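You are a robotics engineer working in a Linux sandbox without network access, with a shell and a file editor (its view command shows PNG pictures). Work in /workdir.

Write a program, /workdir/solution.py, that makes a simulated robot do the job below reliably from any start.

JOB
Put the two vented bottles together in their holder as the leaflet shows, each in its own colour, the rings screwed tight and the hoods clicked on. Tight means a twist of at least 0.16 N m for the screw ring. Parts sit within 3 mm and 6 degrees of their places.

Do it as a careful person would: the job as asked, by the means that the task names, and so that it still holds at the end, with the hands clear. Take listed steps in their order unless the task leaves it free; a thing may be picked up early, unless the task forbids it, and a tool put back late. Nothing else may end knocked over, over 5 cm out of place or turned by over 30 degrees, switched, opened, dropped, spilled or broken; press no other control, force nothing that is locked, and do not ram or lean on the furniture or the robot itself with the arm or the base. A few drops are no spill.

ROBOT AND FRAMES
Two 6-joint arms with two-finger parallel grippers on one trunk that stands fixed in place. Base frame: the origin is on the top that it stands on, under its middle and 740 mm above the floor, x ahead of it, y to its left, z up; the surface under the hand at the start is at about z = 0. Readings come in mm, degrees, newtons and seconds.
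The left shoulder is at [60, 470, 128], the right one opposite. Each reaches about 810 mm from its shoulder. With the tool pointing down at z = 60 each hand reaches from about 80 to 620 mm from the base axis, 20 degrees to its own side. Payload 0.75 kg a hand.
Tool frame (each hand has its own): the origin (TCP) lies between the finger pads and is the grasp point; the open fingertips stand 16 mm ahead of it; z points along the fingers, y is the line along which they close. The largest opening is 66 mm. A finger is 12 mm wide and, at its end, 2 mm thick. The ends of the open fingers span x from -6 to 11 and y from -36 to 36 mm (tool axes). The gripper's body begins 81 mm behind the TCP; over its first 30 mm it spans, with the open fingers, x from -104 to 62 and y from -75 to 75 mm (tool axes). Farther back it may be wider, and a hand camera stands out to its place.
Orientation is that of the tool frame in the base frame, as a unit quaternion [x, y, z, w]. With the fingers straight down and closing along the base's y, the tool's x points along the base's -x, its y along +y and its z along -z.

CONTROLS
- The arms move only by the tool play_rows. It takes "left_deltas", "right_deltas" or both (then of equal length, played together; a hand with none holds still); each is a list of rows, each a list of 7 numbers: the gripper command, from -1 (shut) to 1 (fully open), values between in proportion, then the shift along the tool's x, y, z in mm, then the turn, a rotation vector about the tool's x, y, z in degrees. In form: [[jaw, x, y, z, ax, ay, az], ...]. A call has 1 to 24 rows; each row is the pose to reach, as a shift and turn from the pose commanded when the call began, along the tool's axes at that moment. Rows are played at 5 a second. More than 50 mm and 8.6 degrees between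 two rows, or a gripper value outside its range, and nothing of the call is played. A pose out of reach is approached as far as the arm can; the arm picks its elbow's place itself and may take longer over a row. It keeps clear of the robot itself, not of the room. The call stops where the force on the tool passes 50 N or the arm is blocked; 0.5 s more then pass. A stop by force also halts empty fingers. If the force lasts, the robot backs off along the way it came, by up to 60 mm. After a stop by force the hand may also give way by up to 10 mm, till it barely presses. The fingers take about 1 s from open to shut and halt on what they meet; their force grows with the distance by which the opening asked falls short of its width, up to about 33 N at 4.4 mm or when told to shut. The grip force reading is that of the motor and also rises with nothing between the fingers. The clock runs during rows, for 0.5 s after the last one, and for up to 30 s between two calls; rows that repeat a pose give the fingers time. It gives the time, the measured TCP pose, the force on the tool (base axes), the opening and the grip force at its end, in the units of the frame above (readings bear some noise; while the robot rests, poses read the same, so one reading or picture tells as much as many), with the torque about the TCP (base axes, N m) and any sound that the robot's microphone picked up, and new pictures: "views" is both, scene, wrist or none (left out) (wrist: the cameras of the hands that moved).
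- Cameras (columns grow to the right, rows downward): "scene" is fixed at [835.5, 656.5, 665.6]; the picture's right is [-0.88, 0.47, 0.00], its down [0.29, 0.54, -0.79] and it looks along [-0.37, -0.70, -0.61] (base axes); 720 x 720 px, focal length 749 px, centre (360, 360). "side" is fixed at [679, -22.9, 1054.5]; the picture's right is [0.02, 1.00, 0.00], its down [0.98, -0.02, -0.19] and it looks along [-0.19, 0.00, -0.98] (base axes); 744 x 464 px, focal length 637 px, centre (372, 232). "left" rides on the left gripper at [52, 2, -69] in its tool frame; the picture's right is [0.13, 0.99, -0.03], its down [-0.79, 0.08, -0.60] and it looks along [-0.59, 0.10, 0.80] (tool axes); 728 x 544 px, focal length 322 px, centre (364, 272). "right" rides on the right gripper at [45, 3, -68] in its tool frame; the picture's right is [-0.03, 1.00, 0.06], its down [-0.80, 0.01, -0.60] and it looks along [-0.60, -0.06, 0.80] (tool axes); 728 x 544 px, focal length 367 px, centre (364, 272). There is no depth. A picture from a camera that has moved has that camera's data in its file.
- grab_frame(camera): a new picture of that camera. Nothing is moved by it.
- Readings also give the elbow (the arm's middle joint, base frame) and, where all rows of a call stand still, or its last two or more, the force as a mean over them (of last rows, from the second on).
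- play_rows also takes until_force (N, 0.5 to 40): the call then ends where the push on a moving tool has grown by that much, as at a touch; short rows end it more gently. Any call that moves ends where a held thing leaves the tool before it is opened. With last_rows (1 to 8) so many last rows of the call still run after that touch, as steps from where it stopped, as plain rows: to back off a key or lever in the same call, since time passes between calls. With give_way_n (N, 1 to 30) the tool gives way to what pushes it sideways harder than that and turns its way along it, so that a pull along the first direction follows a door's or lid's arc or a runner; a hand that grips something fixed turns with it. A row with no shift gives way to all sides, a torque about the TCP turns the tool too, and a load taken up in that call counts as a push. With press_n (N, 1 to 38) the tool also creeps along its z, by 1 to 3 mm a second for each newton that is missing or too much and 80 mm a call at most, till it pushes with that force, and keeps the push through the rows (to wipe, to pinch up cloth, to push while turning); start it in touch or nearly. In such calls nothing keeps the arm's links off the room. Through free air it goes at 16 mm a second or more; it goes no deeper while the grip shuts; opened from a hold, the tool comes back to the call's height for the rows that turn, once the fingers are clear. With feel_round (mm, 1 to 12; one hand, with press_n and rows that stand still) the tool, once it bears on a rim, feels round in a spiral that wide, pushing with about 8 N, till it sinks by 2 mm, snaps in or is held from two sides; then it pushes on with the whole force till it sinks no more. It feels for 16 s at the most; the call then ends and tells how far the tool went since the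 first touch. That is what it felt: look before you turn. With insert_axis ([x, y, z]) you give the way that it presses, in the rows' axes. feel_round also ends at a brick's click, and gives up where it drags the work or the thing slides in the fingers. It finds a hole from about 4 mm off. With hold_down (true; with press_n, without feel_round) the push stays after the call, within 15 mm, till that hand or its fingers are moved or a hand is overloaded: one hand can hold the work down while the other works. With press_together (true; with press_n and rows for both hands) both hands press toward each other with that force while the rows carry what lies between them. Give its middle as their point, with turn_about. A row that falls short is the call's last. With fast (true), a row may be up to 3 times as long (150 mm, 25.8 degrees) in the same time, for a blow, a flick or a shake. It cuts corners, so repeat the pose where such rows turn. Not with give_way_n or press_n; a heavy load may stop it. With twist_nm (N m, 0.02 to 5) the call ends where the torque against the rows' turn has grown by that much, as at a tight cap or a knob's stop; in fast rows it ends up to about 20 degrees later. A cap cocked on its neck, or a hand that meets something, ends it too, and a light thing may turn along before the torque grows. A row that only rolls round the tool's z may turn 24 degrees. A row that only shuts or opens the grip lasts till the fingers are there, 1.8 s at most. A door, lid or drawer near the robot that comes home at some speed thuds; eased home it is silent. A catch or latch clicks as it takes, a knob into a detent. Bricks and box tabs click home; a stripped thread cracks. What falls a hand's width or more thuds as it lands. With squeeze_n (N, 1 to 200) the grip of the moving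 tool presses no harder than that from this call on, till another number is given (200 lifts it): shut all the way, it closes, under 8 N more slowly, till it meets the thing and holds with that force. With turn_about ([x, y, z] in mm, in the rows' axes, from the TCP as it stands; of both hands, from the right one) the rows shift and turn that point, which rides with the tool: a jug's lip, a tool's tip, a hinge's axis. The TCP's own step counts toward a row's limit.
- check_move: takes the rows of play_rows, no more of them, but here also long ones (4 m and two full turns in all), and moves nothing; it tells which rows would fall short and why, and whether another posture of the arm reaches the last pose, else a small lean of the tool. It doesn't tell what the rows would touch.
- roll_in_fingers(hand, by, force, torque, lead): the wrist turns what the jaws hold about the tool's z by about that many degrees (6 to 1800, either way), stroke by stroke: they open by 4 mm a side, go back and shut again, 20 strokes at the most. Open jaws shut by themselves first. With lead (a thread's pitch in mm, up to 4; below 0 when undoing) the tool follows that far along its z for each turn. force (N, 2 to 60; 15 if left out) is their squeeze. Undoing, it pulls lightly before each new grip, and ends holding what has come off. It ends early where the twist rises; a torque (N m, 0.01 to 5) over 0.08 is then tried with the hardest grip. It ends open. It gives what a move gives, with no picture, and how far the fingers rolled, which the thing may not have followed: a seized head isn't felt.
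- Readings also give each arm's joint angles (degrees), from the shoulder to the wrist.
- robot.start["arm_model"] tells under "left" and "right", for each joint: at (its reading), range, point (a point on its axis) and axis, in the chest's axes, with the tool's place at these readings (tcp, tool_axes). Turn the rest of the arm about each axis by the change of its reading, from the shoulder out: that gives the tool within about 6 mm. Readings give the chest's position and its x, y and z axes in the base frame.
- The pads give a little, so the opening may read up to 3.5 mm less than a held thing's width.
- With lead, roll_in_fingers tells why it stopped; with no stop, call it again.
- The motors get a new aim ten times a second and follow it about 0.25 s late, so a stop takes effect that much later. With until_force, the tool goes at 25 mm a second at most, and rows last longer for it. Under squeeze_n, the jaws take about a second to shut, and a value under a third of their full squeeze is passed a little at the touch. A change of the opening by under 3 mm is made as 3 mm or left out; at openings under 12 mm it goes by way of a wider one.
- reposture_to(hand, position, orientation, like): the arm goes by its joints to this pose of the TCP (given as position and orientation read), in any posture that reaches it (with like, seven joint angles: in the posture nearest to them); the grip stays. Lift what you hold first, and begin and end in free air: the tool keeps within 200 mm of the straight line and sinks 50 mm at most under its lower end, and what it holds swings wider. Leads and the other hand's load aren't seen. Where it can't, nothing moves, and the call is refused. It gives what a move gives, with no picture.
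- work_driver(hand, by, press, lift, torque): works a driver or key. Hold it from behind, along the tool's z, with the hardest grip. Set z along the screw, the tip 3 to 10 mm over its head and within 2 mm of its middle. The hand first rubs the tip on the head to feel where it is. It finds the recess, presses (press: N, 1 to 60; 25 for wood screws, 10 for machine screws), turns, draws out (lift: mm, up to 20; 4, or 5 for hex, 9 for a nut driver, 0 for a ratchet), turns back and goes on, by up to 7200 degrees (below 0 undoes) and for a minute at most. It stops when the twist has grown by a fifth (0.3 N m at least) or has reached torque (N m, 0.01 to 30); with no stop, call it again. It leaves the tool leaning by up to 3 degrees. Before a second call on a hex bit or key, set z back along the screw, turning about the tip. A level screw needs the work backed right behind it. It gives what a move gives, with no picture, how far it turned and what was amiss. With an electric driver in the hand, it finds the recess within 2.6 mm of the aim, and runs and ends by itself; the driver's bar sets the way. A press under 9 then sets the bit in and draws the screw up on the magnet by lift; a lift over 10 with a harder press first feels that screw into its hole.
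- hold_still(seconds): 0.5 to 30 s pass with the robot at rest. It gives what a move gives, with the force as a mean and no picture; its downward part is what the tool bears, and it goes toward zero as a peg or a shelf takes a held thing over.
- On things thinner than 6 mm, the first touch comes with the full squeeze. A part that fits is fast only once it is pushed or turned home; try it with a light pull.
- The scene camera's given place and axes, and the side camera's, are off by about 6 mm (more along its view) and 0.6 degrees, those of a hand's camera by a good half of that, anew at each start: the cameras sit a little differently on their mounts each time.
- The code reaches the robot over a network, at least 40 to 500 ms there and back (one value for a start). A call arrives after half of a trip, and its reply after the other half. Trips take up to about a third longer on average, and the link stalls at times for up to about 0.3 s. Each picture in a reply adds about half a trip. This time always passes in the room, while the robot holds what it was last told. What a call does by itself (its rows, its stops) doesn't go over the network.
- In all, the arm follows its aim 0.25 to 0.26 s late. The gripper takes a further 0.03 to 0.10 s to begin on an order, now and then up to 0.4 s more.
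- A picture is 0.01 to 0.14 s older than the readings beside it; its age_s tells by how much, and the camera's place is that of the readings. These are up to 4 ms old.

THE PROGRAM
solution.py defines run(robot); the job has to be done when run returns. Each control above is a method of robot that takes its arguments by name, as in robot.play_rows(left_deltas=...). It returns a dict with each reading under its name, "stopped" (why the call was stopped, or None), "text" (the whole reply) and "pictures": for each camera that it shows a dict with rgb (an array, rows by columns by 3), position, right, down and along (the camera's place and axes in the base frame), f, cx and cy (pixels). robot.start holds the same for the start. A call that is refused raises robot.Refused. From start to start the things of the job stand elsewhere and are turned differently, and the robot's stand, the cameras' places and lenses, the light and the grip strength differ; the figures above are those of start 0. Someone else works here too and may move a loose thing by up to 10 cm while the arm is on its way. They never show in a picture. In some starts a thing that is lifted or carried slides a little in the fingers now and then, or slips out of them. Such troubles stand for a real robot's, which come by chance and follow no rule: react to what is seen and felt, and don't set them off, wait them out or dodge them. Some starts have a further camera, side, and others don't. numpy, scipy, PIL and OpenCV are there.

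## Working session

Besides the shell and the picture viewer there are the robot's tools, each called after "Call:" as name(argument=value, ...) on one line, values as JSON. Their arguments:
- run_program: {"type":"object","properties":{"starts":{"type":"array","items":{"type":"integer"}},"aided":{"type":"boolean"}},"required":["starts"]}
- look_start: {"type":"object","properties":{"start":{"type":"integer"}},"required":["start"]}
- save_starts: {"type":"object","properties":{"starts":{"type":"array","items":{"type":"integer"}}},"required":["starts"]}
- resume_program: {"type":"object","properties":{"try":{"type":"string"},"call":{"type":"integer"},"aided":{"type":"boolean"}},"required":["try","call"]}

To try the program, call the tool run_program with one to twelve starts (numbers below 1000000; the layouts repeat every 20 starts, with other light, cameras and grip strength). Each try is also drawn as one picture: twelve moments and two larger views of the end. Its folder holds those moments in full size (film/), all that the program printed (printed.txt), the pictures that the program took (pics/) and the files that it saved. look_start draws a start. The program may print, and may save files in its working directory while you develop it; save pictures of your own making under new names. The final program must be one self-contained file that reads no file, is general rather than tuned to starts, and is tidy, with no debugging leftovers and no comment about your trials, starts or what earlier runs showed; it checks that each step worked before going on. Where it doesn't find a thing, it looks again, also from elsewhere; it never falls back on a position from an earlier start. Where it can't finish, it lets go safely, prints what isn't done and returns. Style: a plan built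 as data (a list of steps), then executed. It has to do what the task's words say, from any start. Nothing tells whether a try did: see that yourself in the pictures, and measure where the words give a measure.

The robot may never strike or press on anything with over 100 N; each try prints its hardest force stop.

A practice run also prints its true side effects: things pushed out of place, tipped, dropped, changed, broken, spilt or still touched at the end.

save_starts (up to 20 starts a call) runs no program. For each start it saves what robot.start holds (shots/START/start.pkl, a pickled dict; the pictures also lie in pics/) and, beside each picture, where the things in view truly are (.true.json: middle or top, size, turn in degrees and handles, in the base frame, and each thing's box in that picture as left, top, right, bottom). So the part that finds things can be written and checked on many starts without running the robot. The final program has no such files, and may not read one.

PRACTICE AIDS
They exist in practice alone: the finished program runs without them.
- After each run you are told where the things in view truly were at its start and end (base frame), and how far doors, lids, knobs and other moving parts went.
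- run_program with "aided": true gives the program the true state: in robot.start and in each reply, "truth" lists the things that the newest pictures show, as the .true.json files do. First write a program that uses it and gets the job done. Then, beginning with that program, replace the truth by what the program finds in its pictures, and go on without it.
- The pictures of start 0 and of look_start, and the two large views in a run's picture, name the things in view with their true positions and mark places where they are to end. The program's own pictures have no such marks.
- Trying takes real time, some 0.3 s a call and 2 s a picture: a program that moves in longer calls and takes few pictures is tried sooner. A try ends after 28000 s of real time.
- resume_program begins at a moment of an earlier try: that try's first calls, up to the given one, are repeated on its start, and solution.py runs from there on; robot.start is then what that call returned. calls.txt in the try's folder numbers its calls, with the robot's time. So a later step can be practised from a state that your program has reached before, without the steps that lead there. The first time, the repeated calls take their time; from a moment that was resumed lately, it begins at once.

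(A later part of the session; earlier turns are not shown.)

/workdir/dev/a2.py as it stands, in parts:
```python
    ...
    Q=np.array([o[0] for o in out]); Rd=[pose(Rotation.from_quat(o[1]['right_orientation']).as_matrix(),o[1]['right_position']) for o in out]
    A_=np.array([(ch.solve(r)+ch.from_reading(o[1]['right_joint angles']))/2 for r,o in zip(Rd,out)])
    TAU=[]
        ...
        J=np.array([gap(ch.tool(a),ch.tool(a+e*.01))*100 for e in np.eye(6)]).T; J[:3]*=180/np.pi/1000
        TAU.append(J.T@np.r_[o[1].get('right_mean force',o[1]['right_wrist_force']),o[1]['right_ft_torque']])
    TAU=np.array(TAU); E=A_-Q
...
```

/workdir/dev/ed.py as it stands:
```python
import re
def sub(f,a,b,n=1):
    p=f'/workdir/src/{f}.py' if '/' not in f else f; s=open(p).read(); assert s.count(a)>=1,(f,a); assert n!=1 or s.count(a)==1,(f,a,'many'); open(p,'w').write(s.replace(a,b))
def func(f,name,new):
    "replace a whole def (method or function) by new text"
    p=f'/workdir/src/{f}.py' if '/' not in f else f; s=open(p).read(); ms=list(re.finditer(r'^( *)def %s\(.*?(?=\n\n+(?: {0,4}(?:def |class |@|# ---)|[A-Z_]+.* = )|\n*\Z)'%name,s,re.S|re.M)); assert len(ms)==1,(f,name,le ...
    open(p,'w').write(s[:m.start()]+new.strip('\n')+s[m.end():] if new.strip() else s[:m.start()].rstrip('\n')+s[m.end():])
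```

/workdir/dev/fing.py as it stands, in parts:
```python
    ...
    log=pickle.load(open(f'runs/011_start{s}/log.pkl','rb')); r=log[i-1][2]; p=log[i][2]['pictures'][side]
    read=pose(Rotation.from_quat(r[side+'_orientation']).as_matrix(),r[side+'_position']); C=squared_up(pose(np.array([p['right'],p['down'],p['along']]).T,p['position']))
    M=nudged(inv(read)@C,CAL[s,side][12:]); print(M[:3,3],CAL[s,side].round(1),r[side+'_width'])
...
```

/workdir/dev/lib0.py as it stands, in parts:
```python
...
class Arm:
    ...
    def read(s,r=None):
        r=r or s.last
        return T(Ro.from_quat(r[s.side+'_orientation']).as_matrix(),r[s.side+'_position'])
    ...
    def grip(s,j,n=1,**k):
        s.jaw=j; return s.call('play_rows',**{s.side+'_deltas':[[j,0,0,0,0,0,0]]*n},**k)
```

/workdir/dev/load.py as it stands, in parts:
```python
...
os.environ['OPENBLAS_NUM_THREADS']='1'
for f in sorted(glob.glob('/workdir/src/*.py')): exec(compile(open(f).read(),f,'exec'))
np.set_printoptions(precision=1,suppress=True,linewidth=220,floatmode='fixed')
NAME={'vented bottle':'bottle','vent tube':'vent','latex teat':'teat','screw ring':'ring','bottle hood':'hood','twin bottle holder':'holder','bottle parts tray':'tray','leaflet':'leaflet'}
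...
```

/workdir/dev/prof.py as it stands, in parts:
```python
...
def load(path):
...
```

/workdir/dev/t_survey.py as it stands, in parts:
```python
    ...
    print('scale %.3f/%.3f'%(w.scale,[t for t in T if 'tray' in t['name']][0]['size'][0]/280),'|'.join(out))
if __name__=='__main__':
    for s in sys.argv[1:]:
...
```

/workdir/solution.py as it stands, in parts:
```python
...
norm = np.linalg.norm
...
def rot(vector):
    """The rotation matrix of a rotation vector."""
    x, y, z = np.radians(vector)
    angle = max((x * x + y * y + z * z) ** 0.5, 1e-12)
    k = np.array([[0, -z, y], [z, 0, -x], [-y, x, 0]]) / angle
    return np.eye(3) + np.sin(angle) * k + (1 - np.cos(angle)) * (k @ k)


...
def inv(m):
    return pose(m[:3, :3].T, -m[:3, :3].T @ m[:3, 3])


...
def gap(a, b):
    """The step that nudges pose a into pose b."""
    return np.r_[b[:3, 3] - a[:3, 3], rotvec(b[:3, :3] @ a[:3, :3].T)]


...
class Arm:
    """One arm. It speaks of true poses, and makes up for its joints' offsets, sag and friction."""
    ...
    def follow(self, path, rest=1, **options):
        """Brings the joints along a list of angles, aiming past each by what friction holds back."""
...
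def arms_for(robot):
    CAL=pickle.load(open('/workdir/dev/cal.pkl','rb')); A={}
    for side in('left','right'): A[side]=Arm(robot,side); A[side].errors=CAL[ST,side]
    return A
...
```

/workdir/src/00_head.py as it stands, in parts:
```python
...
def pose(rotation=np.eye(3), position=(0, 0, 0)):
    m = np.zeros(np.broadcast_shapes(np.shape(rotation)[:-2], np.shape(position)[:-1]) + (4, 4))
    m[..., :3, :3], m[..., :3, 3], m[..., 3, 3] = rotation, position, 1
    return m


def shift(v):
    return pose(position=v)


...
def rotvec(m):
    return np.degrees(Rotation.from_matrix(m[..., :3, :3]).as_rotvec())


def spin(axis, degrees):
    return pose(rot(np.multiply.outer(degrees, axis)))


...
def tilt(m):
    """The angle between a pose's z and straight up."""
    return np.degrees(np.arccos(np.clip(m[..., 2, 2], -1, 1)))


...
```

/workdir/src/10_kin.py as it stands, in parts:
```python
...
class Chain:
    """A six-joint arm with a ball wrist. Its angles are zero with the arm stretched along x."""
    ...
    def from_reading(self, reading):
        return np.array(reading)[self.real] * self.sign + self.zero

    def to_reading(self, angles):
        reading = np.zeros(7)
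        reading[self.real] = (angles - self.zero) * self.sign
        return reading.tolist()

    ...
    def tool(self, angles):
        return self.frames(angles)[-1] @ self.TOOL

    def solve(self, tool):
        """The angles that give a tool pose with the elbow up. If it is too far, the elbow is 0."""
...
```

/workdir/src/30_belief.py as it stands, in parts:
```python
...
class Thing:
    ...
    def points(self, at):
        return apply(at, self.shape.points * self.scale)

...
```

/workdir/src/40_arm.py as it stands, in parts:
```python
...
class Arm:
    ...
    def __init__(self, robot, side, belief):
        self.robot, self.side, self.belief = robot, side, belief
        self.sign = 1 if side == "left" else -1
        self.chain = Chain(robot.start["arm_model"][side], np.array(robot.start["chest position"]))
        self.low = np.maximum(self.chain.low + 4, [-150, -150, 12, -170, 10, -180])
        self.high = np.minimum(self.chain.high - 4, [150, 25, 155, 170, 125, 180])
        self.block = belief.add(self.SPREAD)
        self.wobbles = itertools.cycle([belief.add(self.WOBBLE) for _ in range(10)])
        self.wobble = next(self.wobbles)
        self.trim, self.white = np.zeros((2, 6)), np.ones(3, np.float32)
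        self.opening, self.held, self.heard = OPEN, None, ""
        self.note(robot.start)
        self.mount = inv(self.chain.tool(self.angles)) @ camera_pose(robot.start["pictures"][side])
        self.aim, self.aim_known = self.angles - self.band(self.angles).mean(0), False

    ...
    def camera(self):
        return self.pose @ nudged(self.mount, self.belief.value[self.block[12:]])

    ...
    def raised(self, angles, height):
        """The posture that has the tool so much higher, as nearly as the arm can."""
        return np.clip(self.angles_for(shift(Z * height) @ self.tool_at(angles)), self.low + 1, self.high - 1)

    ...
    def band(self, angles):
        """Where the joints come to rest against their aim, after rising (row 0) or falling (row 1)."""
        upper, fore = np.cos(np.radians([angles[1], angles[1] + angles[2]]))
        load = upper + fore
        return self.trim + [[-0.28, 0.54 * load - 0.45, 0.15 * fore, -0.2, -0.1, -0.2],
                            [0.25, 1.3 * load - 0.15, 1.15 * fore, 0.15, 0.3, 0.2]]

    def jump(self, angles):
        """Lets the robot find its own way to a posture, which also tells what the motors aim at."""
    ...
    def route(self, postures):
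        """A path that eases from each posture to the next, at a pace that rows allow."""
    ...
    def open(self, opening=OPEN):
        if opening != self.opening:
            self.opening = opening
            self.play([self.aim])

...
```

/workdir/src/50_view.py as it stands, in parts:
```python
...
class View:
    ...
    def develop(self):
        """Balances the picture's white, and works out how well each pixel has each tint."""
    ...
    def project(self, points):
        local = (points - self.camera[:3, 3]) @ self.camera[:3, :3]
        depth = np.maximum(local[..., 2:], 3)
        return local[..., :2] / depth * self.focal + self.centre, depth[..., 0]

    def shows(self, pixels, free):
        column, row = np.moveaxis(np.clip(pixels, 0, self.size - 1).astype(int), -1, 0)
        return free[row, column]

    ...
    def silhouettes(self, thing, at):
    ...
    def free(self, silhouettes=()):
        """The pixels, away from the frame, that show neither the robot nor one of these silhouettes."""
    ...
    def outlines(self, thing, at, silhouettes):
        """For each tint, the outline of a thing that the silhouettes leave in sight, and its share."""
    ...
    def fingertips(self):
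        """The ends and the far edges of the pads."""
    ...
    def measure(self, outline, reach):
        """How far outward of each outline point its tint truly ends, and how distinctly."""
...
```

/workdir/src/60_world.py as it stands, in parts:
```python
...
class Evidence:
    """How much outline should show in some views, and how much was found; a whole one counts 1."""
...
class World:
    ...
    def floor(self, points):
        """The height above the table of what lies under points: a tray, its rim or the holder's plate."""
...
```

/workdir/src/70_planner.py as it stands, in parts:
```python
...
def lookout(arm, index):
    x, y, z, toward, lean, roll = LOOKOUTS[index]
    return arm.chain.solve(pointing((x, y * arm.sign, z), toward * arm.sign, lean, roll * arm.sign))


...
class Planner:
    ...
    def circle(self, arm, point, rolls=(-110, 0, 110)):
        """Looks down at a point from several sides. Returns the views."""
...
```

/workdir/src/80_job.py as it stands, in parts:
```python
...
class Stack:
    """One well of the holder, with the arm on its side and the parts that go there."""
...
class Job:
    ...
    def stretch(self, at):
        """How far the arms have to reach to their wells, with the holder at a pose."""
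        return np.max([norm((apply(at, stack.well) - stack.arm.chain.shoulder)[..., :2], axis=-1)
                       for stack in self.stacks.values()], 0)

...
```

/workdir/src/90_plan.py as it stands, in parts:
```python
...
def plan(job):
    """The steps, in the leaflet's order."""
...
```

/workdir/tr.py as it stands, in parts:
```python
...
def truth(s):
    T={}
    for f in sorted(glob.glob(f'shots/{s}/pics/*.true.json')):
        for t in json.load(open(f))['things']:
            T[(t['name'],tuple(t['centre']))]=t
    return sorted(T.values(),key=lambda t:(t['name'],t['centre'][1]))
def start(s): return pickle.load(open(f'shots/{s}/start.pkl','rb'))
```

```bash
cd /workdir && cat > dev/fake.py <<'E'
"planner-only dry run on the saved layouts: no vision, ideal arms"
from load import *
sys.path.insert(0,'/workdir'); import tr
class Fake:
    class Refused(Exception): pass
    def __init__(s,st):
        s.start=tr.start(st); s.r={k:v for k,v in s.start.items() if k!='pictures'}; s.r['text']=''; s.r['stopped']=None; s.rows=s.calls=0
        s.ch={a:Chain(s.start['arm_model'][a],np.array(s.start['chest position'])) for a in('left','right')}
        s.cmd={a:s.ch[a].tool(s.ch[a].from_reading(s.r[a+'_joint angles'])) for a in s.ch}
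    def set(s,a,T):
        s.cmd[a]=T; q=s.ch[a].solve(T); assert norm(gap(s.ch[a].tool(q),T))<.1,'reach'; assert (q>s.ch[a].low).all() and (q<s.ch[a].high).all(),('limits',q)
        arm=s.w.left if a=='left' else s.w.right; b=arm.band(q)-arm.trim; q=np.clip(arm.angles,q+b[0],q+b[1]); T=s.ch[a].tool(q); s.calls+=1
        s.r=dict(s.r); s.r[a+'_position']=T[:3,3]; s.r[a+'_orientation']=Rotation.from_matrix(T[:3,:3]).as_quat(); s.r[a+'_joint angles']=s.ch[a].to_reading(q); s.r[a+'_ft_torque']=[0,0,.3]; return s.r
    def reposture_to(s,hand,position,orientation,like): return s.set(hand,pose(Rotation.from_quat(orientation).as_matrix(),position))
    def play_rows(s,**k):
        for a in s.ch:
            if a+'_deltas' not in k: continue
            R=np.array(k[a+'_deltas']); P=np.r_[[np.eye(4)],pose(rot(R[:,4:]),R[:,1:4])]; d=inv(P[:-1])@P[1:]; s.rows+=len(R); assert len(R)<=24
            assert norm(d[:,:3,3],axis=1).max()<50; rv=rotvec(d); assert ((norm(rv,axis=1)<8.6)|((norm(rv[:,:2],axis=1)<.01)&(abs(rv[:,2])<24))).all(),rv
            s.set(a,s.cmd[a]@P[-1]); s.r[a+'_width']=(R[-1,0]+1)*33 if R[-1,0]>-1 else s.width
        return s.r
def setup(st,seed=0):
    rng=np.random.default_rng(st+100*seed); r=Fake(st); job=Job(r); w=r.w=job.world; T=tr.truth(st); r.looks=0
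    tray=[t for t in T if 'tray' in t['name']][0]; sc=tray['size'][0]/280; w.belief.value[w.scale_block]=sc-.98; z0=w.belief.value[w.table.block[0]]=tray['centre'][2]-24.5*sc; w.belief.mean=w.belief.value.copy()
    for name in ('tray','holder','leaflet','bottle','vent','teat','ring','hood'):
        ts=sorted((t for t in T if NAME.get(t['name'])==name),key=lambda t:-t['centre'][1]); xs=[x for x in w.things if x.shape.name==name]
        if len(ts)!=len(xs): return None
        if name!='tray' and rng.random()<.5: xs=xs[::-1]
        for t,x in zip(ts,xs):
            yaw=t['yaw'] if name=='tray' else t['yaw']%180 if not x.shape.round else rng.random()*360
            at=shift(t['centre'])@spin(Z,yaw)@spin(Y,t['tilt'])@shift(-x.shape.middle*x.scale)
            if t['tilt']>30: at[2,3]+=z0-x.points(at)[:,2].min()+min(3.5,w.floor(x.points(at)[-1:])[0])
            w.lay(x,at)
    def look(*arms): r.looks+=len(arms); w.evidence={x:Evidence(1,1) for x in w.things}; return []
    w.look=look
    def search(views,things,*a,**k):
        for x in things: x.seen=True
    w.search=search; circle=job.planner.circle; job.planner.circle=lambda *a,**k:circle(*a,**k) or [0]
    ci=job.close_in
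    def close_in(arm,thing,tool,grip): r.width=grip.width*sc; ci(arm,thing,tool,grip); r.notes.append('%s:%s%.0f'%(thing.shape.name[:3],arm.side[0],180-tilt(tool)))
    job.close_in=close_in; r.notes=[]; lg=job.let_go
    def let_go(arm,*a): r.notes[-1]+='>%.0f'%(180-tilt(arm.pose)); arm.heard='snap'; return lg(arm,*a)
    job.let_go=let_go
    for a in w.arms: a.jump(lookout(a,-1))
    job.stacks={a.side:Stack(w,a,c) for a,c in zip(w.arms,COLOURS[::-1])}
    return r,job
if __name__=='__main__':
    import builtins; pr=builtins.print; print=lambda *a:0
    for st in map(int,sys.argv[2:]):
        o=setup(st,int(sys.argv[1]))
        if not o: pr(st,'incomplete truth'); continue
        r,job=o; t=time.time(); h0=job.world.holder.pose
        for s in plan(job):
            try:
                for k in range(4):
                    if not s.done(): s.act()
            except Trouble as e:
                r.notes.append('FAIL[%s]'%e)
                for a in job.world.arms:
                    if a.held: a.held.seen=False; a.held=None
        pr(st,'%.0fs rob%.0fs c%d l%d'%(time.time()-t,r.rows/5+r.calls*.9,r.calls,r.looks),'slid %.0f->%.0f'%(norm(gap(h0,job.world.holder.pose)[:3]),job.stretch(job.world.holder.pose)),*[n for n in r.notes if not n.endswith(('l0>0','r0>0'))])
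E
(python3 dev/fake.py 0 `seq 0 9` > v/o1.txt 2>&1 & python3 dev/fake.py 0 `seq 10 19` > v/o2.txt 2>&1; wait); cat v/o1.txt v/o2.txt
```

```text
teal bottle miss [ 0.4  0.4 -1.8] 0.1490845645821218 Evidence(shown=1, found=1) snap
orange bottle miss [-0.2  0.2 -1.6] 0.08318419362983417 Evidence(shown=1, found=1) snap
blue vent miss [ 0.5  0.0 -0.1] 0.17816742438059155 Evidence(shown=1, found=1) snap
blue vent miss [ 0.3  0.4 -0.3] 0.17406569989546136 Evidence(shown=1, found=1) snap
latex teat miss [ 0.0  0.1 -1.4] 0.05763629508427925 Evidence(shown=1, found=1) snap
latex teat miss [ 0.1  0.1 -1.5] 0.036305193138698955 Evidence(shown=1, found=1) snap
teal ring miss [ 0.0  0.1 -1.7] 0.04399038247617169 Evidence(shown=1, found=1) snap
twists [0.3, 0.3, 0.3, 0.3] 59.3140883892014
ring at [  0.2   0.0 -67.3] Evidence(shown=1, found=1)
orange ring miss [ 0.1  0.2 -1.3] 0.05358655745725575 Evidence(shown=1, found=1) snap
twists [0.3, 0.3, 0.3, 0.3] 59.404129499044785
ring at [  0.1   0.2 -67.3] Evidence(shown=1, found=1)
teal hood miss [  -0.1    0.5 -172.5] 0.15308563748688478 Evidence(shown=1, found=1) snap
orange hood miss [   0.1   -0.7 -173.3] 0.0547373569330516 Evidence(shown=1, found=1) snap
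0 5s rob430s c196 l98 slid 0->537 bot:l10>10 ven:r10>10 ven:l10>10 tea:r10>10 tea:l10>10 rin:r10>10 rin:r0>1 rin:l10>10 rin:l0>1 hoo:l30>30 hoo:r30>30
teal bottle miss [-0.3  0.2 -1.5] 0.07430827589905686 Evidence(shown=1, found=1) snap
orange bottle miss [ 0.3  0.2 -1.6] 0.08363685418806262 Evidence(shown=1, found=1) snap
blue vent miss [ 0.1 -0.1 -0.0] 0.17400843422687806 Evidence(shown=1, found=1) snap
blue vent miss [-0.3 -0.2 -1.6] 0.09904438090000818 Evidence(shown=1, found=1) snap
latex teat miss [ 0.1 -0.0 -1.3] 0.043869916249827064 Evidence(shown=1, found=1) snap
latex teat miss [ 0.4  0.2 -2.2] 0.1428618842243002 Evidence(shown=1, found=1) snap
teal ring miss [ 0.1 -0.4 -1.7] 0.015046519083996275 Evidence(shown=1, found=1) snap
twists [0.3, 0.3, 0.3, 0.3] 50.006842113185456
ring at [  0.2  -0.5 -63.1] Evidence(shown=1, found=1)
orange ring miss [ 0.5 -0.3 -1.6] 0.06900826401848813 Evidence(shown=1, found=1) snap
twists [0.3, 0.3, 0.3, 0.3] 47.15023942592464
ring at [  0.5  -0.4 -65.9] Evidence(shown=1, found=1)
teal hood miss [   0.5   -0.3 -101.8] 0.46010740671812544 Evidence(shown=1, found=1) snap
orange hood miss [   0.7   -2.0 -110.9] 0.2502639036184935 Evidence(shown=1, found=1) snap
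1 8s rob478s c213 l103 slid 24->529 ven:l10>10 rin:l30>30 rin:r0>1 rin:r20>20 rin:l0>1 hoo:r0>1 hoo:l10>10
teal bottle miss [ 0.3  0.2 -1.6] 0.11329565418875213 Evidence(shown=1, found=1) snap
orange bottle miss [-0.3 -0.1 -1.9] 0.1307830889170727 Evidence(shown=1, found=1) snap
blue vent miss [ 0.2 -0.0 -1.6] 0.03175931242198206 Evidence(shown=1, found=1) snap
blue vent miss [-0.3 -0.3 -1.9] 0.09554605252951492 Evidence(shown=1, found=1) snap
latex teat miss [ 0.1  0.0 -1.4] 0.03661872428485928 Evidence(shown=1, found=1) snap
latex teat miss [-0.5 -0.2 -1.8] 0.12788808583827563 Evidence(shown=1, found=1) snap
teal ring miss [ 0.1 -0.0 -1.5] 0.030159906797623023 Evidence(shown=1, found=1) snap
twists [0.3, 0.3, 0.3, 0.3] 45.277742024318314
ring at [  0.1  -0.1 -65.7] Evidence(shown=1, found=1)
orange ring miss [-0.5 -0.3 -1.6] 0.12761371472918467 Evidence(shown=1, found=1) snap
twists [0.3, 0.3, 0.3, 0.3] 44.82217028723181
ring at [ -0.7  -0.3 -65.8] Evidence(shown=1, found=1)
teal hood miss [   0.3   -0.2 -105.6] 0.5485025281913996 Evidence(shown=1, found=1) snap
orange hood miss [  -1.4    1.4 -106.7] 0.2489842784187974 Evidence(shown=1, found=1) snap
2 7s rob486s c212 l103 slid 45->529 hol:l10>10 bot:l20>20 bot:r30>30 ven:r10>10 ven:l33>40 rin:r0>1 rin:l0>1 hoo:l10>10
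teal bottle miss [ 0.4  0.2 -1.7] 0.09379427674441437 Evidence(shown=1, found=1) snap
orange bottle miss [-0.2  0.0 -1.7] 0.08616692448449942 Evidence(shown=1, found=1) snap
blue vent miss [-0.5  0.4 -1.9] 0.0889605690253357 Evidence(shown=1, found=1) snap
blue vent miss [ 0.5 -0.4 -1.7] 0.048893360922012914 Evidence(shown=1, found=1) snap
latex teat miss [-0.1 -0.0 -1.4] 0.030529778472134166 Evidence(shown=1, found=1) snap
latex teat miss [-0.4  0.1 -1.3] 0.11282697940576347 Evidence(shown=1, found=1) snap
teal ring miss [-0.2  0.1 -1.5] 0.06812843752822313 Evidence(shown=1, found=1) snap
twists [0.3, 0.3, 0.3, 0.3] 55.32008479047582
ring at [ -0.3   0.1 -63.4] Evidence(shown=1, found=1)
orange ring miss [ 0.1  0.4 -1.7] 0.12929673654594268 Evidence(shown=1, found=1) snap
twists [0.3, 0.3, 0.3, 0.3] 53.064739318510675
ring at [  0.2   0.4 -65.7] Evidence(shown=1, found=1)
teal hood miss [  -2.6    2.9 -141.5] 1.007799551733752 Evidence(shown=1, found=1) snap
orange hood miss [  -0.9    0.1 -169.5] 0.03991298233753883 Evidence(shown=1, found=1) snap
3 8s rob500s c219 l103 slid 50->529 hol:r10>10 bot:l20>20 bot:r30>30 ven:r10>10 ven:l16>70 tea:l10>10 rin:l20>20 rin:r0>1 rin:r30>30 rin:l0>1 hoo:l20>21 hoo:r30>30
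teal bottle miss [ 0.4  0.0 -2.3] 0.13041470543720948 Evidence(shown=1, found=1) snap
orange bottle miss [-0.3 -0.1 -1.7] 0.0924901152214593 Evidence(shown=1, found=1) snap
blue vent miss [ 0.1  0.0 -0.2] 0.17608364701517895 Evidence(shown=1, found=1) snap
blue vent miss [0.3 0.1 0.5] 0.2542447681260908 Evidence(shown=1, found=1) snap
latex teat miss [ 0.1 -0.1 -1.6] 0.038740161133774174 Evidence(shown=1, found=1) snap
latex teat miss [-0.2  0.1 -1.5] 0.041683423710825146 Evidence(shown=1, found=1) snap
teal ring miss [ 0.1 -0.5 -1.5] 0.08844497551599152 Evidence(shown=1, found=1) snap
twists [0.3, 0.3, 0.3, 0.3] 59.796972677419774
ring at [ -0.0  -0.6 -66.8] Evidence(shown=1, found=1)
orange ring miss [ 0.0  0.0 -2.5] 0.06305814104369421 Evidence(shown=1, found=1) snap
twists [0.3, 0.3, 0.3, 0.3] 61.26292224253726
ring at [ -0.1  -0.1 -65.9] Evidence(shown=1, found=1)
teal hood miss [   0.2    0.4 -170.4] 0.1328889655326485 Evidence(shown=1, found=1) snap
orange hood miss [   0.6    0.0 -165.4] 0.14911884225340286 Evidence(shown=1, found=1) snap
4 7s rob479s c213 l103 slid 42->534 hol:l10>10 bot:l30>30 bot:r30>30 ven:r10>10 ven:l10>10 tea:r10>10 tea:l10>10 rin:r10>10 rin:r0>1 rin:l0>1 hoo:l30>30 hoo:r30>30
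5 incomplete truth
teal bottle miss [-0.4  0.2 -1.9] 0.11478651426040724 Evidence(shown=1, found=1) snap
orange bottle miss [ 0.4  0.1 -1.6] 0.09904873431501902 Evidence(shown=1, found=1) snap
blue vent miss [0.2 0.0 0.3] 0.22798430604066963 Evidence(shown=1, found=1) snap
blue vent miss [ 0.2  0.2 -1.9] 0.1629124323299043 Evidence(shown=1, found=1) snap
latex teat miss [ 0.1 -0.0 -1.4] 0.04661213768610071 Evidence(shown=1, found=1) snap
latex teat miss [ 0.0 -0.1 -1.6] 0.07473864718325046 Evidence(shown=1, found=1) snap
teal ring miss [ 0.2 -0.2 -1.6] 0.04941513927823393 Evidence(shown=1, found=1) snap
twists [0.3, 0.3, 0.3, 0.3] 53.548890922712786
ring at [  0.3  -0.2 -61.1] Evidence(shown=1, found=1)
orange ring miss [ 0.2  0.1 -1.5] 0.07226265524357972 Evidence(shown=1, found=1) snap
twists [0.3, 0.3, 0.3, 0.3] 48.48165621385641
ring at [  0.1   0.1 -66.5] Evidence(shown=1, found=1)
teal hood miss [   1.1    0.7 -174.5] 0.028882612683787647 Evidence(shown=1, found=1) snap
orange hood miss [   1.5   -1.9 -132.3] 0.859538680987092 Evidence(shown=1, found=1) snap
6 7s rob492s c215 l103 slid 56->533 hol:r10>10 ven:l22>70 tea:l10>10 rin:l30>30 rin:r0>1 rin:r20>20 rin:l0>1 hoo:l30>30 hoo:r20>21
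teal bottle miss [ 0.2  0.6 -1.8] 0.138492264133185 Evidence(shown=1, found=1) snap
orange bottle miss [-0.0 -0.0 -1.7] 0.07984036221210047 Evidence(shown=1, found=1) snap
blue vent miss [ 0.1 -0.5 -1.6] 0.08329265623939303 Evidence(shown=1, found=1) snap
latex teat miss [ 0.1 -0.0 -1.6] 0.008929736857028458 Evidence(shown=1, found=1) snap
latex teat miss [ 0.0 -0.4 -1.3] 0.12429433648573854 Evidence(shown=1, found=1) snap
teal ring miss [-0.0  0.0 -1.6] 0.015505907827993432 Evidence(shown=1, found=1) snap
twists [0.3, 0.3, 0.3, 0.3] 59.22993963618006
ring at [  0.0  -0.1 -56.8] Evidence(shown=1, found=1)
orange ring miss [ 0.1 -0.5 -1.9] 0.11641396370554095 Evidence(shown=1, found=1) snap
twists [0.3, 0.3, 0.3, 0.3] 50.82625083946948
ring at [  0.1  -0.6 -66.3] Evidence(shown=1, found=1)
teal hood miss [   0.4    0.6 -176.6] 0.03913240965219669 Evidence(shown=1, found=1) snap
orange hood miss [  -0.8    0.5 -149.4] 0.12477123791053946 Evidence(shown=1, found=1) snap
7 7s rob458s c199 l94 slid 65->530 hol:l10>10 bot:l20>20 bot:r40>40 ven:r10>10 FAIL[no posture to take the blue vent] tea:r10>10 tea:l10>10 rin:r10>10 rin:r0>1 rin:l0>1 hoo:l30>30 hoo:r30>30
teal bottle miss [-0.4  0.1 -1.5] 0.0773435274144943 Evidence(shown=1, found=1) snap
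orange bottle miss [-0.1  0.6 -1.3] 0.14858264187898457 Evidence(shown=1, found=1) snap
blue vent miss [-0.0  0.3  0.5] 0.2614951476426074 Evidence(shown=1, found=1) snap
blue vent miss [-0.1  0.1 -1.5] 0.3084555741198134 Evidence(shown=1, found=1) snap
latex teat miss [ 0.0  0.1 -1.4] 0.03569826743862389 Evidence(shown=1, found=1) snap
latex teat miss [-0.2  0.2 -2.4] 0.09295603248200379 Evidence(shown=1, found=1) snap
teal ring miss [ 0.0  0.1 -1.0] 0.07219198928409466 Evidence(shown=1, found=1) snap
twists [0.3, 0.3, 0.3, 0.3] 50.564084674691486
ring at [ -0.0   0.2 -62.8] Evidence(shown=1, found=1)
orange ring miss [-0.2  0.2 -1.4] 0.06325795967390063 Evidence(shown=1, found=1) snap
twists [0.3, 0.3, 0.3, 0.3] 48.17176942114776
ring at [ -0.3   0.4 -65.4] Evidence(shown=1, found=1)
teal hood miss [   2.4   -0.4 -141.8] 0.796667053095206 Evidence(shown=1, found=1) snap
orange hood miss [  -2.2    0.4 -141.8] 0.6826891419792552 Evidence(shown=1, found=1) snap
8 7s rob479s c210 l103 slid 75->529 ven:l16>60 rin:r0>1 rin:l0>1 hoo:l20>21 hoo:r20>21
teal bottle miss [ 0.4  0.0 -1.8] 0.0939919156974641 Evidence(shown=1, found=1) snap
orange bottle miss [-0.3 -0.2 -1.6] 0.07527016310187364 Evidence(shown=1, found=1) snap
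blue vent miss [ 0.1  0.2 -0.1] 0.1750548542002962 Evidence(shown=1, found=1) snap
blue vent miss [-0.1  0.3 -0.0] 0.2023848034073956 Evidence(shown=1, found=1) snap
latex teat miss [ 0.4  0.3 -1.4] 0.13778105677439095 Evidence(shown=1, found=1) snap
latex teat miss [ 0.1  0.2 -1.4] 0.0816519062315311 Evidence(shown=1, found=1) snap
teal ring miss [-0.2 -0.2 -2.0] 0.09841746761580127 Evidence(shown=1, found=1) snap
twists [0.3, 0.3, 0.3, 0.3] 55.70651257376878
ring at [ -0.1  -0.3 -68.0] Evidence(shown=1, found=1)
orange ring miss [-0.1  0.1 -1.8] 0.00971177855318191 Evidence(shown=1, found=1) snap
twists [0.3, 0.3, 0.3, 0.3] 55.999923140120416
ring at [ -0.1   0.1 -67.8] Evidence(shown=1, found=1)
teal hood miss [  -0.3   -0.5 -173.9] 0.15440548891599237 Evidence(shown=1, found=1) snap
orange hood miss [   0.4   -0.7 -167.1] 0.1421244042932109 Evidence(shown=1, found=1) snap
9 7s rob490s c215 l103 slid 74->538 hol:l10>10 bot:l30>30 bot:r30>30 ven:r10>10 ven:l10>10 tea:r10>10 tea:l10>10 rin:r10>10 rin:r0>1 rin:l10>10 rin:l0>1 hoo:l30>30 hoo:r30>30
teal bottle miss [-0.2  0.4 -1.8] 0.09013758281893638 Evidence(shown=1, found=1) snap
orange bottle miss [-0.2  0.1 -1.5] 0.061934503382550896 Evidence(shown=1, found=1) snap
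blue vent miss [ 0.3 -0.3  0.2] 0.21662500112141117 Evidence(shown=1, found=1) snap
blue vent miss [ 0.2 -0.4 -1.7] 0.16699920676786661 Evidence(shown=1, found=1) snap
latex teat miss [ 0.1  0.0 -1.3] 0.04985498429625334 Evidence(shown=1, found=1) snap
latex teat miss [-0.5 -0.1 -1.4] 0.12112151494091564 Evidence(shown=1, found=1) snap
teal ring miss [ 0.1 -0.1 -1.7] 0.03371014691991088 Evidence(shown=1, found=1) snap
twists [0.3, 0.3, 0.3, 0.3] 52.81606039628261
ring at [  0.2  -0.0 -66.3] Evidence(shown=1, found=1)
orange ring miss [-0.2 -0.0 -2.3] 0.061978140696404053 Evidence(shown=1, found=1) snap
twists [0.3, 0.3, 0.3, 0.3] 52.34744539970481
ring at [ -0.2  -0.1 -66.9] Evidence(shown=1, found=1)
teal hood miss [  -0.0    1.0 -177.7] 0.04708341558474201 Evidence(shown=1, found=1) snap
orange hood miss [   0.8    0.6 -161.6] 0.03162509817408621 Evidence(shown=1, found=1) snap
10 7s rob491s c215 l103 slid 52->532 hol:l10>10 bot:l20>20 bot:r20>20 ven:r10>10 ven:l17>60 tea:r10>10 tea:l10>10 rin:r10>10 rin:r0>1 rin:l0>1 hoo:l30>30 hoo:r30>30
teal bottle miss [ 0.2  0.4 -1.8] 0.13811171347826626 Evidence(shown=1, found=1) snap
orange bottle miss [-0.3 -0.2 -1.8] 0.10511255714849903 Evidence(shown=1, found=1) snap
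blue vent miss [-0.1  0.1 -0.1] 0.17445658108933348 Evidence(shown=1, found=1) snap
blue vent miss [-0.0  0.3 -1.8] 0.17493485237915166 Evidence(shown=1, found=1) snap
latex teat miss [-0.2  0.1 -1.3] 0.059764129589474094 Evidence(shown=1, found=1) snap
latex teat miss [-0.4 -0.0 -1.3] 0.12644239424656475 Evidence(shown=1, found=1) snap
teal ring miss [ 0.3  0.3 -1.8] 0.01630977515982943 Evidence(shown=1, found=1) snap
twists [0.3, 0.3, 0.3, 0.3] 56.44003539793613
ring at [  0.4   0.4 -65.9] Evidence(shown=1, found=1)
orange ring miss [ 0.2  0.1 -1.6] 0.12189455037581254 Evidence(shown=1, found=1) snap
twists [0.3, 0.3, 0.3, 0.3] 56.61029698416215
ring at [  0.2   0.3 -65.7] Evidence(shown=1, found=1)
teal hood miss [   0.1    1.7 -112.8] 0.1470413293278841 Evidence(shown=1, found=1) snap
orange hood miss [  -0.5   -1.2 -108.5] 0.13812399591504945 Evidence(shown=1, found=1) snap
11 7s rob499s c218 l103 slid 27->528 hol:l10>10 bot:l20>20 bot:r30>30 ven:r10>10 ven:l29>70 tea:r10>10 tea:l10>10 rin:l30>30 rin:r0>1 rin:r30>30 rin:l0>1 hoo:r10>10 hoo:l10>10
12 incomplete truth
teal bottle miss [ 0.3  0.2 -1.8] 0.07207350336321923 Evidence(shown=1, found=1) snap
orange bottle miss [-0.4 -0.1 -2.1] 0.1292157089978375 Evidence(shown=1, found=1) snap
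blue vent miss [ 0.2  0.2 -1.8] 0.11805047801341147 Evidence(shown=1, found=1) snap
latex teat miss [-0.2 -0.4 -1.6] 0.11302381924301251 Evidence(shown=1, found=1) snap
latex teat miss [-0.0 -0.1 -1.5] 0.03788548913328452 Evidence(shown=1, found=1) snap
teal ring miss [-0.1 -0.0  0.6] 0.22473312264162307 Evidence(shown=1, found=1) snap
twists [0.3, 0.3, 0.3, 0.3] 60.13223721672031
ring at [ -0.2  -0.1 -60.9] Evidence(shown=1, found=1)
orange ring miss [ 0.0  0.1 -1.8] 0.10530506768532404 Evidence(shown=1, found=1) snap
twists [0.3, 0.3, 0.3, 0.3] 52.66506129833823
ring at [  0.0   0.2 -67.7] Evidence(shown=1, found=1)
teal hood miss [   0.4    0.1 -173.2] 0.1490980196019081 Evidence(shown=1, found=1) snap
orange hood miss [  -1.0   -0.2 -170.5] 0.04536548827580521 Evidence(shown=1, found=1) snap
13 7s rob476s c207 l97 slid 67->546 hol:r10>10 bot:l30>30 bot:r30>30 ven:r10 FAIL[no clear way for the right arm] ven:l12>70 tea:l10>10 rin:l30>30 rin:r0>1 rin:r30>30 rin:l0>1 hoo:l30>30 hoo:r30>30
14 incomplete truth
teal bottle miss [-0.4  0.2 -1.9] 0.14200995750744183 Evidence(shown=1, found=1) snap
orange bottle miss [ 0.4  0.1 -1.6] 0.08335651178807629 Evidence(shown=1, found=1) snap
blue vent miss [-0.2 -0.1 -1.6] 0.009260289450978782 Evidence(shown=1, found=1) snap
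blue vent miss [-0.1  0.1 -1.8] 0.13934386174805333 Evidence(shown=1, found=1) snap
latex teat miss [-0.1 -0.0 -1.2] 0.048721532304451386 Evidence(shown=1, found=1) snap
latex teat miss [ 0.0 -0.0 -2.5] 0.09113709456136213 Evidence(shown=1, found=1) snap
teal ring miss [-0.2  0.5 -1.5] 0.014860842326659018 Evidence(shown=1, found=1) snap
twists [0.3, 0.3, 0.3, 0.3] 49.885334856744294
ring at [ -0.3   0.5 -65.5] Evidence(shown=1, found=1)
orange ring miss [ 0.5 -0.1 -1.4] 0.11337481976738199 Evidence(shown=1, found=1) snap
twists [0.3, 0.3, 0.3, 0.3] 50.195194632995424
ring at [  0.6  -0.2 -65.5] Evidence(shown=1, found=1)
teal hood miss [  -2.0    0.7 -106.1] 0.21813145048828572 Evidence(shown=1, found=1) snap
orange hood miss [  -0.1   -0.5 -105.9] 0.5841621025104193 Evidence(shown=1, found=1) snap
15 7s rob484s c213 l103 slid 111->528 hol:r10>10 bot:r10>10 ven:r10>10 ven:l4>80 tea:r10>10 rin:l30>30 rin:r0>1 rin:r20>20 rin:l0>1 hoo:r10>10 hoo:l0>1
teal bottle miss [-0.5  0.2 -2.0] 0.1346860813917063 Evidence(shown=1, found=1) snap
orange bottle miss [ 0.7 -0.3 -1.7] 0.17183950158629166 Evidence(shown=1, found=1) snap
blue vent miss [0.2 0.4 0.5] 0.23880814044297263 Evidence(shown=1, found=1) snap
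blue vent miss [-0.0 -0.3  0.5] 0.2504006156511708 Evidence(shown=1, found=1) snap
latex teat miss [-0.3 -0.1 -1.3] 0.09431279288141738 Evidence(shown=1, found=1) snap
latex teat miss [ 0.0 -0.2 -1.3] 0.09964331451564187 Evidence(shown=1, found=1) snap
teal ring miss [-0.2  0.5 -1.7] 0.040743719214270495 Evidence(shown=1, found=1) snap
twists [0.3, 0.3, 0.3, 0.3] 50.06965146365283
ring at [ -0.3   0.6 -67.0] Evidence(shown=1, found=1)
orange ring miss [-0.0 -0.1 -1.6] 0.030596328831581084 Evidence(shown=1, found=1) snap
twists [0.3, 0.3, 0.3, 0.3] 50.60916880807062
ring at [ -0.2  -0.0 -66.9] Evidence(shown=1, found=1)
teal hood miss [  -1.1   -0.3 -179.0] 0.04940820086634764 Evidence(shown=1, found=1) snap
orange hood miss [  -1.4    1.0 -163.3] 0.03430147135584119 Evidence(shown=1, found=1) snap
16 7s rob480s c213 l103 slid 46->536 hol:l10>10 bot:r10>10 ven:r10>10 ven:l10>10 tea:r10>10 tea:l10>10 rin:l30>30 rin:r0>1 rin:r30>30 rin:l0>1 hoo:l30>30 hoo:r30>30
teal bottle miss [ 0.1 -0.0 -1.7] 0.07579706221863845 Evidence(shown=1, found=1) snap
orange bottle miss [-0.3 -0.1 -1.4] 0.06772048791971168 Evidence(shown=1, found=1) snap
blue vent miss [-0.3 -0.0 -1.6] 0.03944261214387588 Evidence(shown=1, found=1) snap
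blue vent miss [-0.1 -0.5 -1.6] 0.06636770694185705 Evidence(shown=1, found=1) snap
latex teat miss [-0.1 -0.0 -1.6] 0.016624103888373362 Evidence(shown=1, found=1) snap
latex teat miss [-0.1 -0.0 -1.6] 0.03929190072613423 Evidence(shown=1, found=1) snap
teal ring miss [-0.2 -0.2 -1.8] 0.13802065432717492 Evidence(shown=1, found=1) snap
twists [0.3, 0.3, 0.3, 0.3] 48.59187352140634
ring at [ -0.3  -0.2 -65.2] Evidence(shown=1, found=1)
orange ring miss [ 0.3  0.0 -1.8] 0.09548063075322843 Evidence(shown=1, found=1) snap
twists [0.3, 0.3, 0.3, 0.3] 51.57666941381919
ring at [  0.4  -0.0 -62.9] Evidence(shown=1, found=1)
teal hood miss [   0.9   -0.5 -167.7] 0.04006136648513156 Evidence(shown=1, found=1) snap
orange hood miss [   1.1   -2.8 -142.9] 0.859141705048307 Evidence(shown=1, found=1) snap
17 7s rob482s c214 l103 slid 76->526 hol:l10>11 bot:l30>30 bot:r20>20 ven:r10>10 ven:l10>10 tea:l10>10 rin:l30>30 rin:r0>1 rin:r20>20 hoo:l30>30 hoo:r20>21
teal bottle miss [ 0.0  0.5 -1.7] 0.12510928086102313 Evidence(shown=1, found=1) snap
orange bottle miss [ 0.2  0.3 -1.8] 0.08241448246896001 Evidence(shown=1, found=1) snap
blue vent miss [ 0.0  0.1 -0.2] 0.17618375816524287 Evidence(shown=1, found=1) snap
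blue vent miss [-0.3  0.5 -2.3] 0.23975547359531454 Evidence(shown=1, found=1) snap
latex teat miss [-0.1  0.2 -1.6] 0.05746765727058662 Evidence(shown=1, found=1) snap
latex teat miss [-0.1 -0.1 -2.6] 0.09141913494081821 Evidence(shown=1, found=1) snap
teal ring miss [ 0.3  0.1 -1.9] 0.07355353976209847 Evidence(shown=1, found=1) snap
twists [0.3, 0.3, 0.3, 0.3] 62.14764790143411
ring at [  0.4   0.0 -66.3] Evidence(shown=1, found=1)
orange ring miss [ 0.1 -0.1 -1.9] 0.021127383215580532 Evidence(shown=1, found=1) snap
twists [0.3, 0.3, 0.3, 0.3] 63.67354045123622
ring at [  0.2  -0.1 -64.6] Evidence(shown=1, found=1)
teal hood miss [   0.3    1.1 -173.7] 0.045368929904015386 Evidence(shown=1, found=1) snap
orange hood miss [   0.2   -1.0 -167.6] 0.19118861021131164 Evidence(shown=1, found=1) snap
18 7s rob512s c224 l103 slid 60->529 ven:r10>10 ven:l27>60 tea:r10>10 rin:l30>30 rin:r0>1 rin:r30>30 rin:l0>1 hoo:l30>30 hoo:r30>30
teal bottle miss [-0.1  0.0 -1.5] 0.014077259091597441 Evidence(shown=1, found=1) snap
orange bottle miss [-0.1  0.0 -1.8] 0.03384683099096246 Evidence(shown=1, found=1) snap
blue vent miss [ 0.1 -0.0 -1.8] 0.015417925257596542 Evidence(shown=1, found=1) snap
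blue vent miss [ 0.3  0.4 -1.9] 0.15906427261491862 Evidence(shown=1, found=1) snap
latex teat miss [ 0.1 -0.0 -1.8] 0.01524902793230644 Evidence(shown=1, found=1) snap
latex teat miss [ 0.0  0.0 -1.7] 0.03710252712118027 Evidence(shown=1, found=1) snap
teal ring miss [ 0.1 -0.0 -1.7] 0.025459465148019143 Evidence(shown=1, found=1) snap
twists [0.3, 0.3, 0.3, 0.3] 65.84249611998737
ring at [  0.1  -0.0 -55.2] Evidence(shown=1, found=1)
orange ring miss [ 0.2  0.2 -1.8] 0.04204670216345975 Evidence(shown=1, found=1) snap
twists [0.3, 0.3, 0.3, 0.3] 55.07820643167577
ring at [  0.2   0.2 -66.5] Evidence(shown=1, found=1)
teal hood miss [   0.6    0.4 -173.7] 0.15123874821182887 Evidence(shown=1, found=1) snap
orange hood miss [  -0.1   -1.1 -149.9] 0.1318651832300171 Evidence(shown=1, found=1) snap
19 7s rob480s c213 l103 slid 90->534 hol:r10>10 ven:l7>80 tea:l10>10 rin:l10>10 rin:l0>1 hoo:l30>30 hoo:r30>30
```

```bash
cd /workdir && python3 - <<'E'
import sys; sys.path.insert(0,'/workdir/dev')
from ed import *
sub('dev/fake.py',"import builtins; pr=builtins.print; print=lambda *a:0","out=sys.stdout; sys.stdout=open(os.devnull,'w'); pr=lambda *a:print(*a,file=out,flush=True); Arm.push=lambda *a:0")
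sub('dev/fake.py',"if not n.endswith(('l0>0','r0>0'))","if 'FAIL' in n or max(map(int,re.findall(r'\\d+',n)))>35")
sub('dev/fake.py',"import tr\n","import tr,re\n")
E
cp dev/harness.py old/harness.py
cat > dev/common.py <<'E'
import time,pickle,os,re,traceback,warnings,glob,sys
warnings.simplefilter('ignore',DeprecationWarning)
np.set_printoptions(precision=1,suppress=True,linewidth=220,floatmode='fixed')
NAME={'vented bottle':'bottle','vent tube':'vent','latex teat':'teat','screw ring':'ring','bottle hood':'hood','twin bottle holder':'holder','bottle parts tray':'tray','leaflet':'leaflet'}
class Pk(pickle.Pickler):
    def persistent_id(s,o):
        if type(o).__name__=='Spy': return 'robot'
        if isinstance(o,type) and globals().get(o.__name__) is o: return o.__name__
        if isinstance(o,Shape): return o.name.upper()
def dump(o,f):
    with open(f,'wb') as h: Pk(h).dump(o)
def undump(f,robot=None):
    u=pickle.Unpickler(open(f,'rb'))
    class U(pickle.Unpickler):
        def persistent_load(s,p): return robot if p=='robot' else globals()[p]
    return U(open(f,'rb')).load()
def overlay(w,v,k=1,things=None):
    v.aim(); im=cv2.resize(np.ascontiguousarray(v.rgb.clip(0,255).astype(np.uint8)[...,::-1]),None,fx=k,fy=k,interpolation=cv2.INTER_CUBIC if k>1 else cv2.INTER_AREA)
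    S=[s for t in w.in_sight for s in v.silhouettes(t,t.pose)]; free=v.free()
    cs,_=cv2.findContours(cv2.resize(free.astype(np.uint8),None,fx=k,fy=k),cv2.RETR_LIST,cv2.CHAIN_APPROX_SIMPLE); cv2.drawContours(im,cs,-1,(255,0,255),1)
    for o in [o for t in things or w.in_sight for o,_ in v.outlines(t,t.pose,S).values()]+[v.fingertips()]:
        if len(o.points)<2: continue
        m,q=v.measure(o,3)
        for p,a,b in zip(v.project(o.points)[0],m,q):
            if v.shows(p,free) or o.tint=="dark": cv2.circle(im,((p+.5)*k-.5).round().astype(int).tolist(),0 if k<.7 else 1,(0,255,0) if abs(a)<1.5 and b>.5 else (0,0,255),-1)
    return im
def v3(v): return ','.join('%.1f'%x for x in v)
def true_of(T,x):
    c=[t for t in T if NAME.get(t['name'])==x.shape.name]
    return min(c,key=lambda t:norm(t['centre']-x.middle)) if c else None
E
cat > dev/load.py <<'E'
import glob,os
os.environ['OPENBLAS_NUM_THREADS']='1'
for f in sorted(glob.glob('/workdir/src/*.py'))+['/workdir/dev/common.py']: exec(compile(open(f).read(),f,'exec'))
def sheet(ims,cols,name='v/a.png'):
    ims=list(ims); ims+=[ims[0]*0]*(-len(ims)%cols); cv2.imwrite('/workdir/'+name,np.vstack([np.hstack(ims[i:i+cols]) for i in range(0,len(ims),cols)]))
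def moment(run,call):
    "world before the look that ended at this call, its views, and the truth"
    w,views,T=undump(glob.glob(f'/workdir/runs/{run}/dbg/look{call:04d}.pkl')[0])
    for v in views: v.develop()
    return w,views,T
E
cat > dev/harness.py <<'E'
# ---- dev harness: logs, overlays, checkpoints
ST=int(re.search(r'start(\d+)',os.getcwd()).group(1)); LOGF=open('my.txt','w'); os.makedirs('dbg',exist_ok=True); RESUME=None; SPY=None
def say(*a): LOGF.write('%d '%SPY.n+' '.join(map(str,a))+'\n'); LOGF.flush()
print=say
class Spy:
    def __init__(s,robot): s.r=robot; s.start=robot.start; s.t0=time.time(); s.Refused=robot.Refused; s.n=0; s.T={}; s.t=0
    def __getattr__(s,name):
        def f(**k):
            s.n+=1; r=getattr(s.r,name)(**k); s.t=r.get('t',s.t)
            if name=='grab_frame': s.T[k['camera']]=r.get('truth',[])
            s.last=r.get('truth',[])
            ex=[l for l in r['text'].split('\n') if not l.startswith(('left_','right_','chest','t:','left joints','right joints','taken'))]
            if ex or r['stopped']: say('   #',name,ex,r['stopped'])
            return {k:v for k,v in r.items() if k!='truth'}
        return f
def wrap(cls,name):
    def deco(f):
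        old=getattr(cls,name); setattr(cls,name,lambda *a,**k:f(old,*a,**k))
    return deco
@wrap(World,'update')
def _(old,w,views,*a,**k):
    T=[t for c in {v.arm.side for v in views} for t in SPY.T[c]]; lean=[copy.copy(v) for v in views]; was=w.in_sight
    for v in lean: v.rgb=v.tints=v.fringes=None
    dump((w,lean,T),'dbg/look%04d.pkl'%SPY.n); old(w,views,*a,**k)
    ims=[overlay(w,v,1 if len(views)<3 else .5) for v in views]; cols=min(5,len(ims)); ims+=[ims[0]*0]*(-len(ims)%cols)
    cv2.imwrite('dbg/look%04d.jpg'%SPY.n,np.vstack([np.hstack(ims[i:i+cols]) for i in range(0,len(ims),cols)]))
    near=sorted((x for x in was if w.evidence[x].shown>.1 or x.parent in w.arms),key=lambda x:norm((x.middle-views[0].arm.pose[:3,3])[:2]))[:3 if len(views)<3 else 14]
    say('  look',views[0].arm.side[0],*['%s%s %.1f/%.2f [%s]'%('' if x.seen else 'LOST ',x.shape.name[:3],w.evidence[x].shown,w.evidence[x].support,v3(x.middle-t['centre'])+' t%.0f/%d'%(tilt(x.pose),t['tilt']) if t else '') for x in near for t in [true_of(T,x)]])
@wrap(World,'trial')
def _(old,w,views,x,at):
    m,sa=old(w,views,x,at)
    if m>.35: say('    trial',x,'%.2f'%m,(views[0].camera@sa)[:3,3].round(),'t%.0f'%tilt(views[0].camera@sa),len(views))
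    return m,sa
@wrap(Arm,'shut')
def _(old,a,*k):
    r=old(a,*k); say('  shut',a.side[0],r,'lean %.0f'%(180-tilt(a.pose)),a.angles.round().astype(int)); return r
@wrap(Arm,'settle')
def _(old,a,target,*k,**kw):
    n=SPY.n; old(a,target,*k,**kw)
    if SPY.n-n>3: say('  settle',SPY.n-n,gap(target,a.pose))
def run(robot):
    global SPY
    SPY=Spy(robot)
    try: experiment(SPY)
    except Exception: say(traceback.format_exc())
    import resource; say('END t=%.0f wall=%.0f cpu=%.0f mem=%d'%(SPY.t,time.time()-SPY.t0,time.process_time(),resource.getrusage(0).ru_maxrss/1024))
def load_job(robot):
    if not RESUME: return Job(robot)
    job=undump('/workdir/runs/%s/dbg/job%04d.pkl'%RESUME,robot); robot.n=RESUME[1]; return job
E
cat > dev/e9.py <<'E'
def experiment(robot):
    job=load_job(robot)
    for s in plan(job):
        for k in range(4):
            if s.done(): break
            dump(job,'dbg/job%04d.pkl'%robot.n); say('==',s.text,'t=%.0f wall=%.0f'%(robot.t,time.time()-robot.t0))
            try: s.act()
            except Trouble as e:
                say('TROUBLE',e)
                if 'moved' not in str(e): return
                for a in job.world.arms:
                    if a.pose[2,3]<170: a.follow(a.route([a.angles,a.raised(a.angles,180-a.pose[2,3])]))
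E
cat > build.sh <<'E'
#!/bin/bash
cd /workdir
if [ -z "$1" ]; then cat src/*.py > solution.py; else cat src/*.py dev/common.py dev/harness.py dev/$1.py > solution.py; fi
if [ -n "$2" ]; then echo "RESUME=('$2',$3)" >> solution.py; fi
python3 -m py_compile solution.py
E
./build.sh e9
(while sleep 20; do echo $(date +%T) $(free -m | awk '/Mem/{print $3}') $(pgrep -fc python); done > v/mem.txt 2>&1 &)
```

```text
(no output)
```

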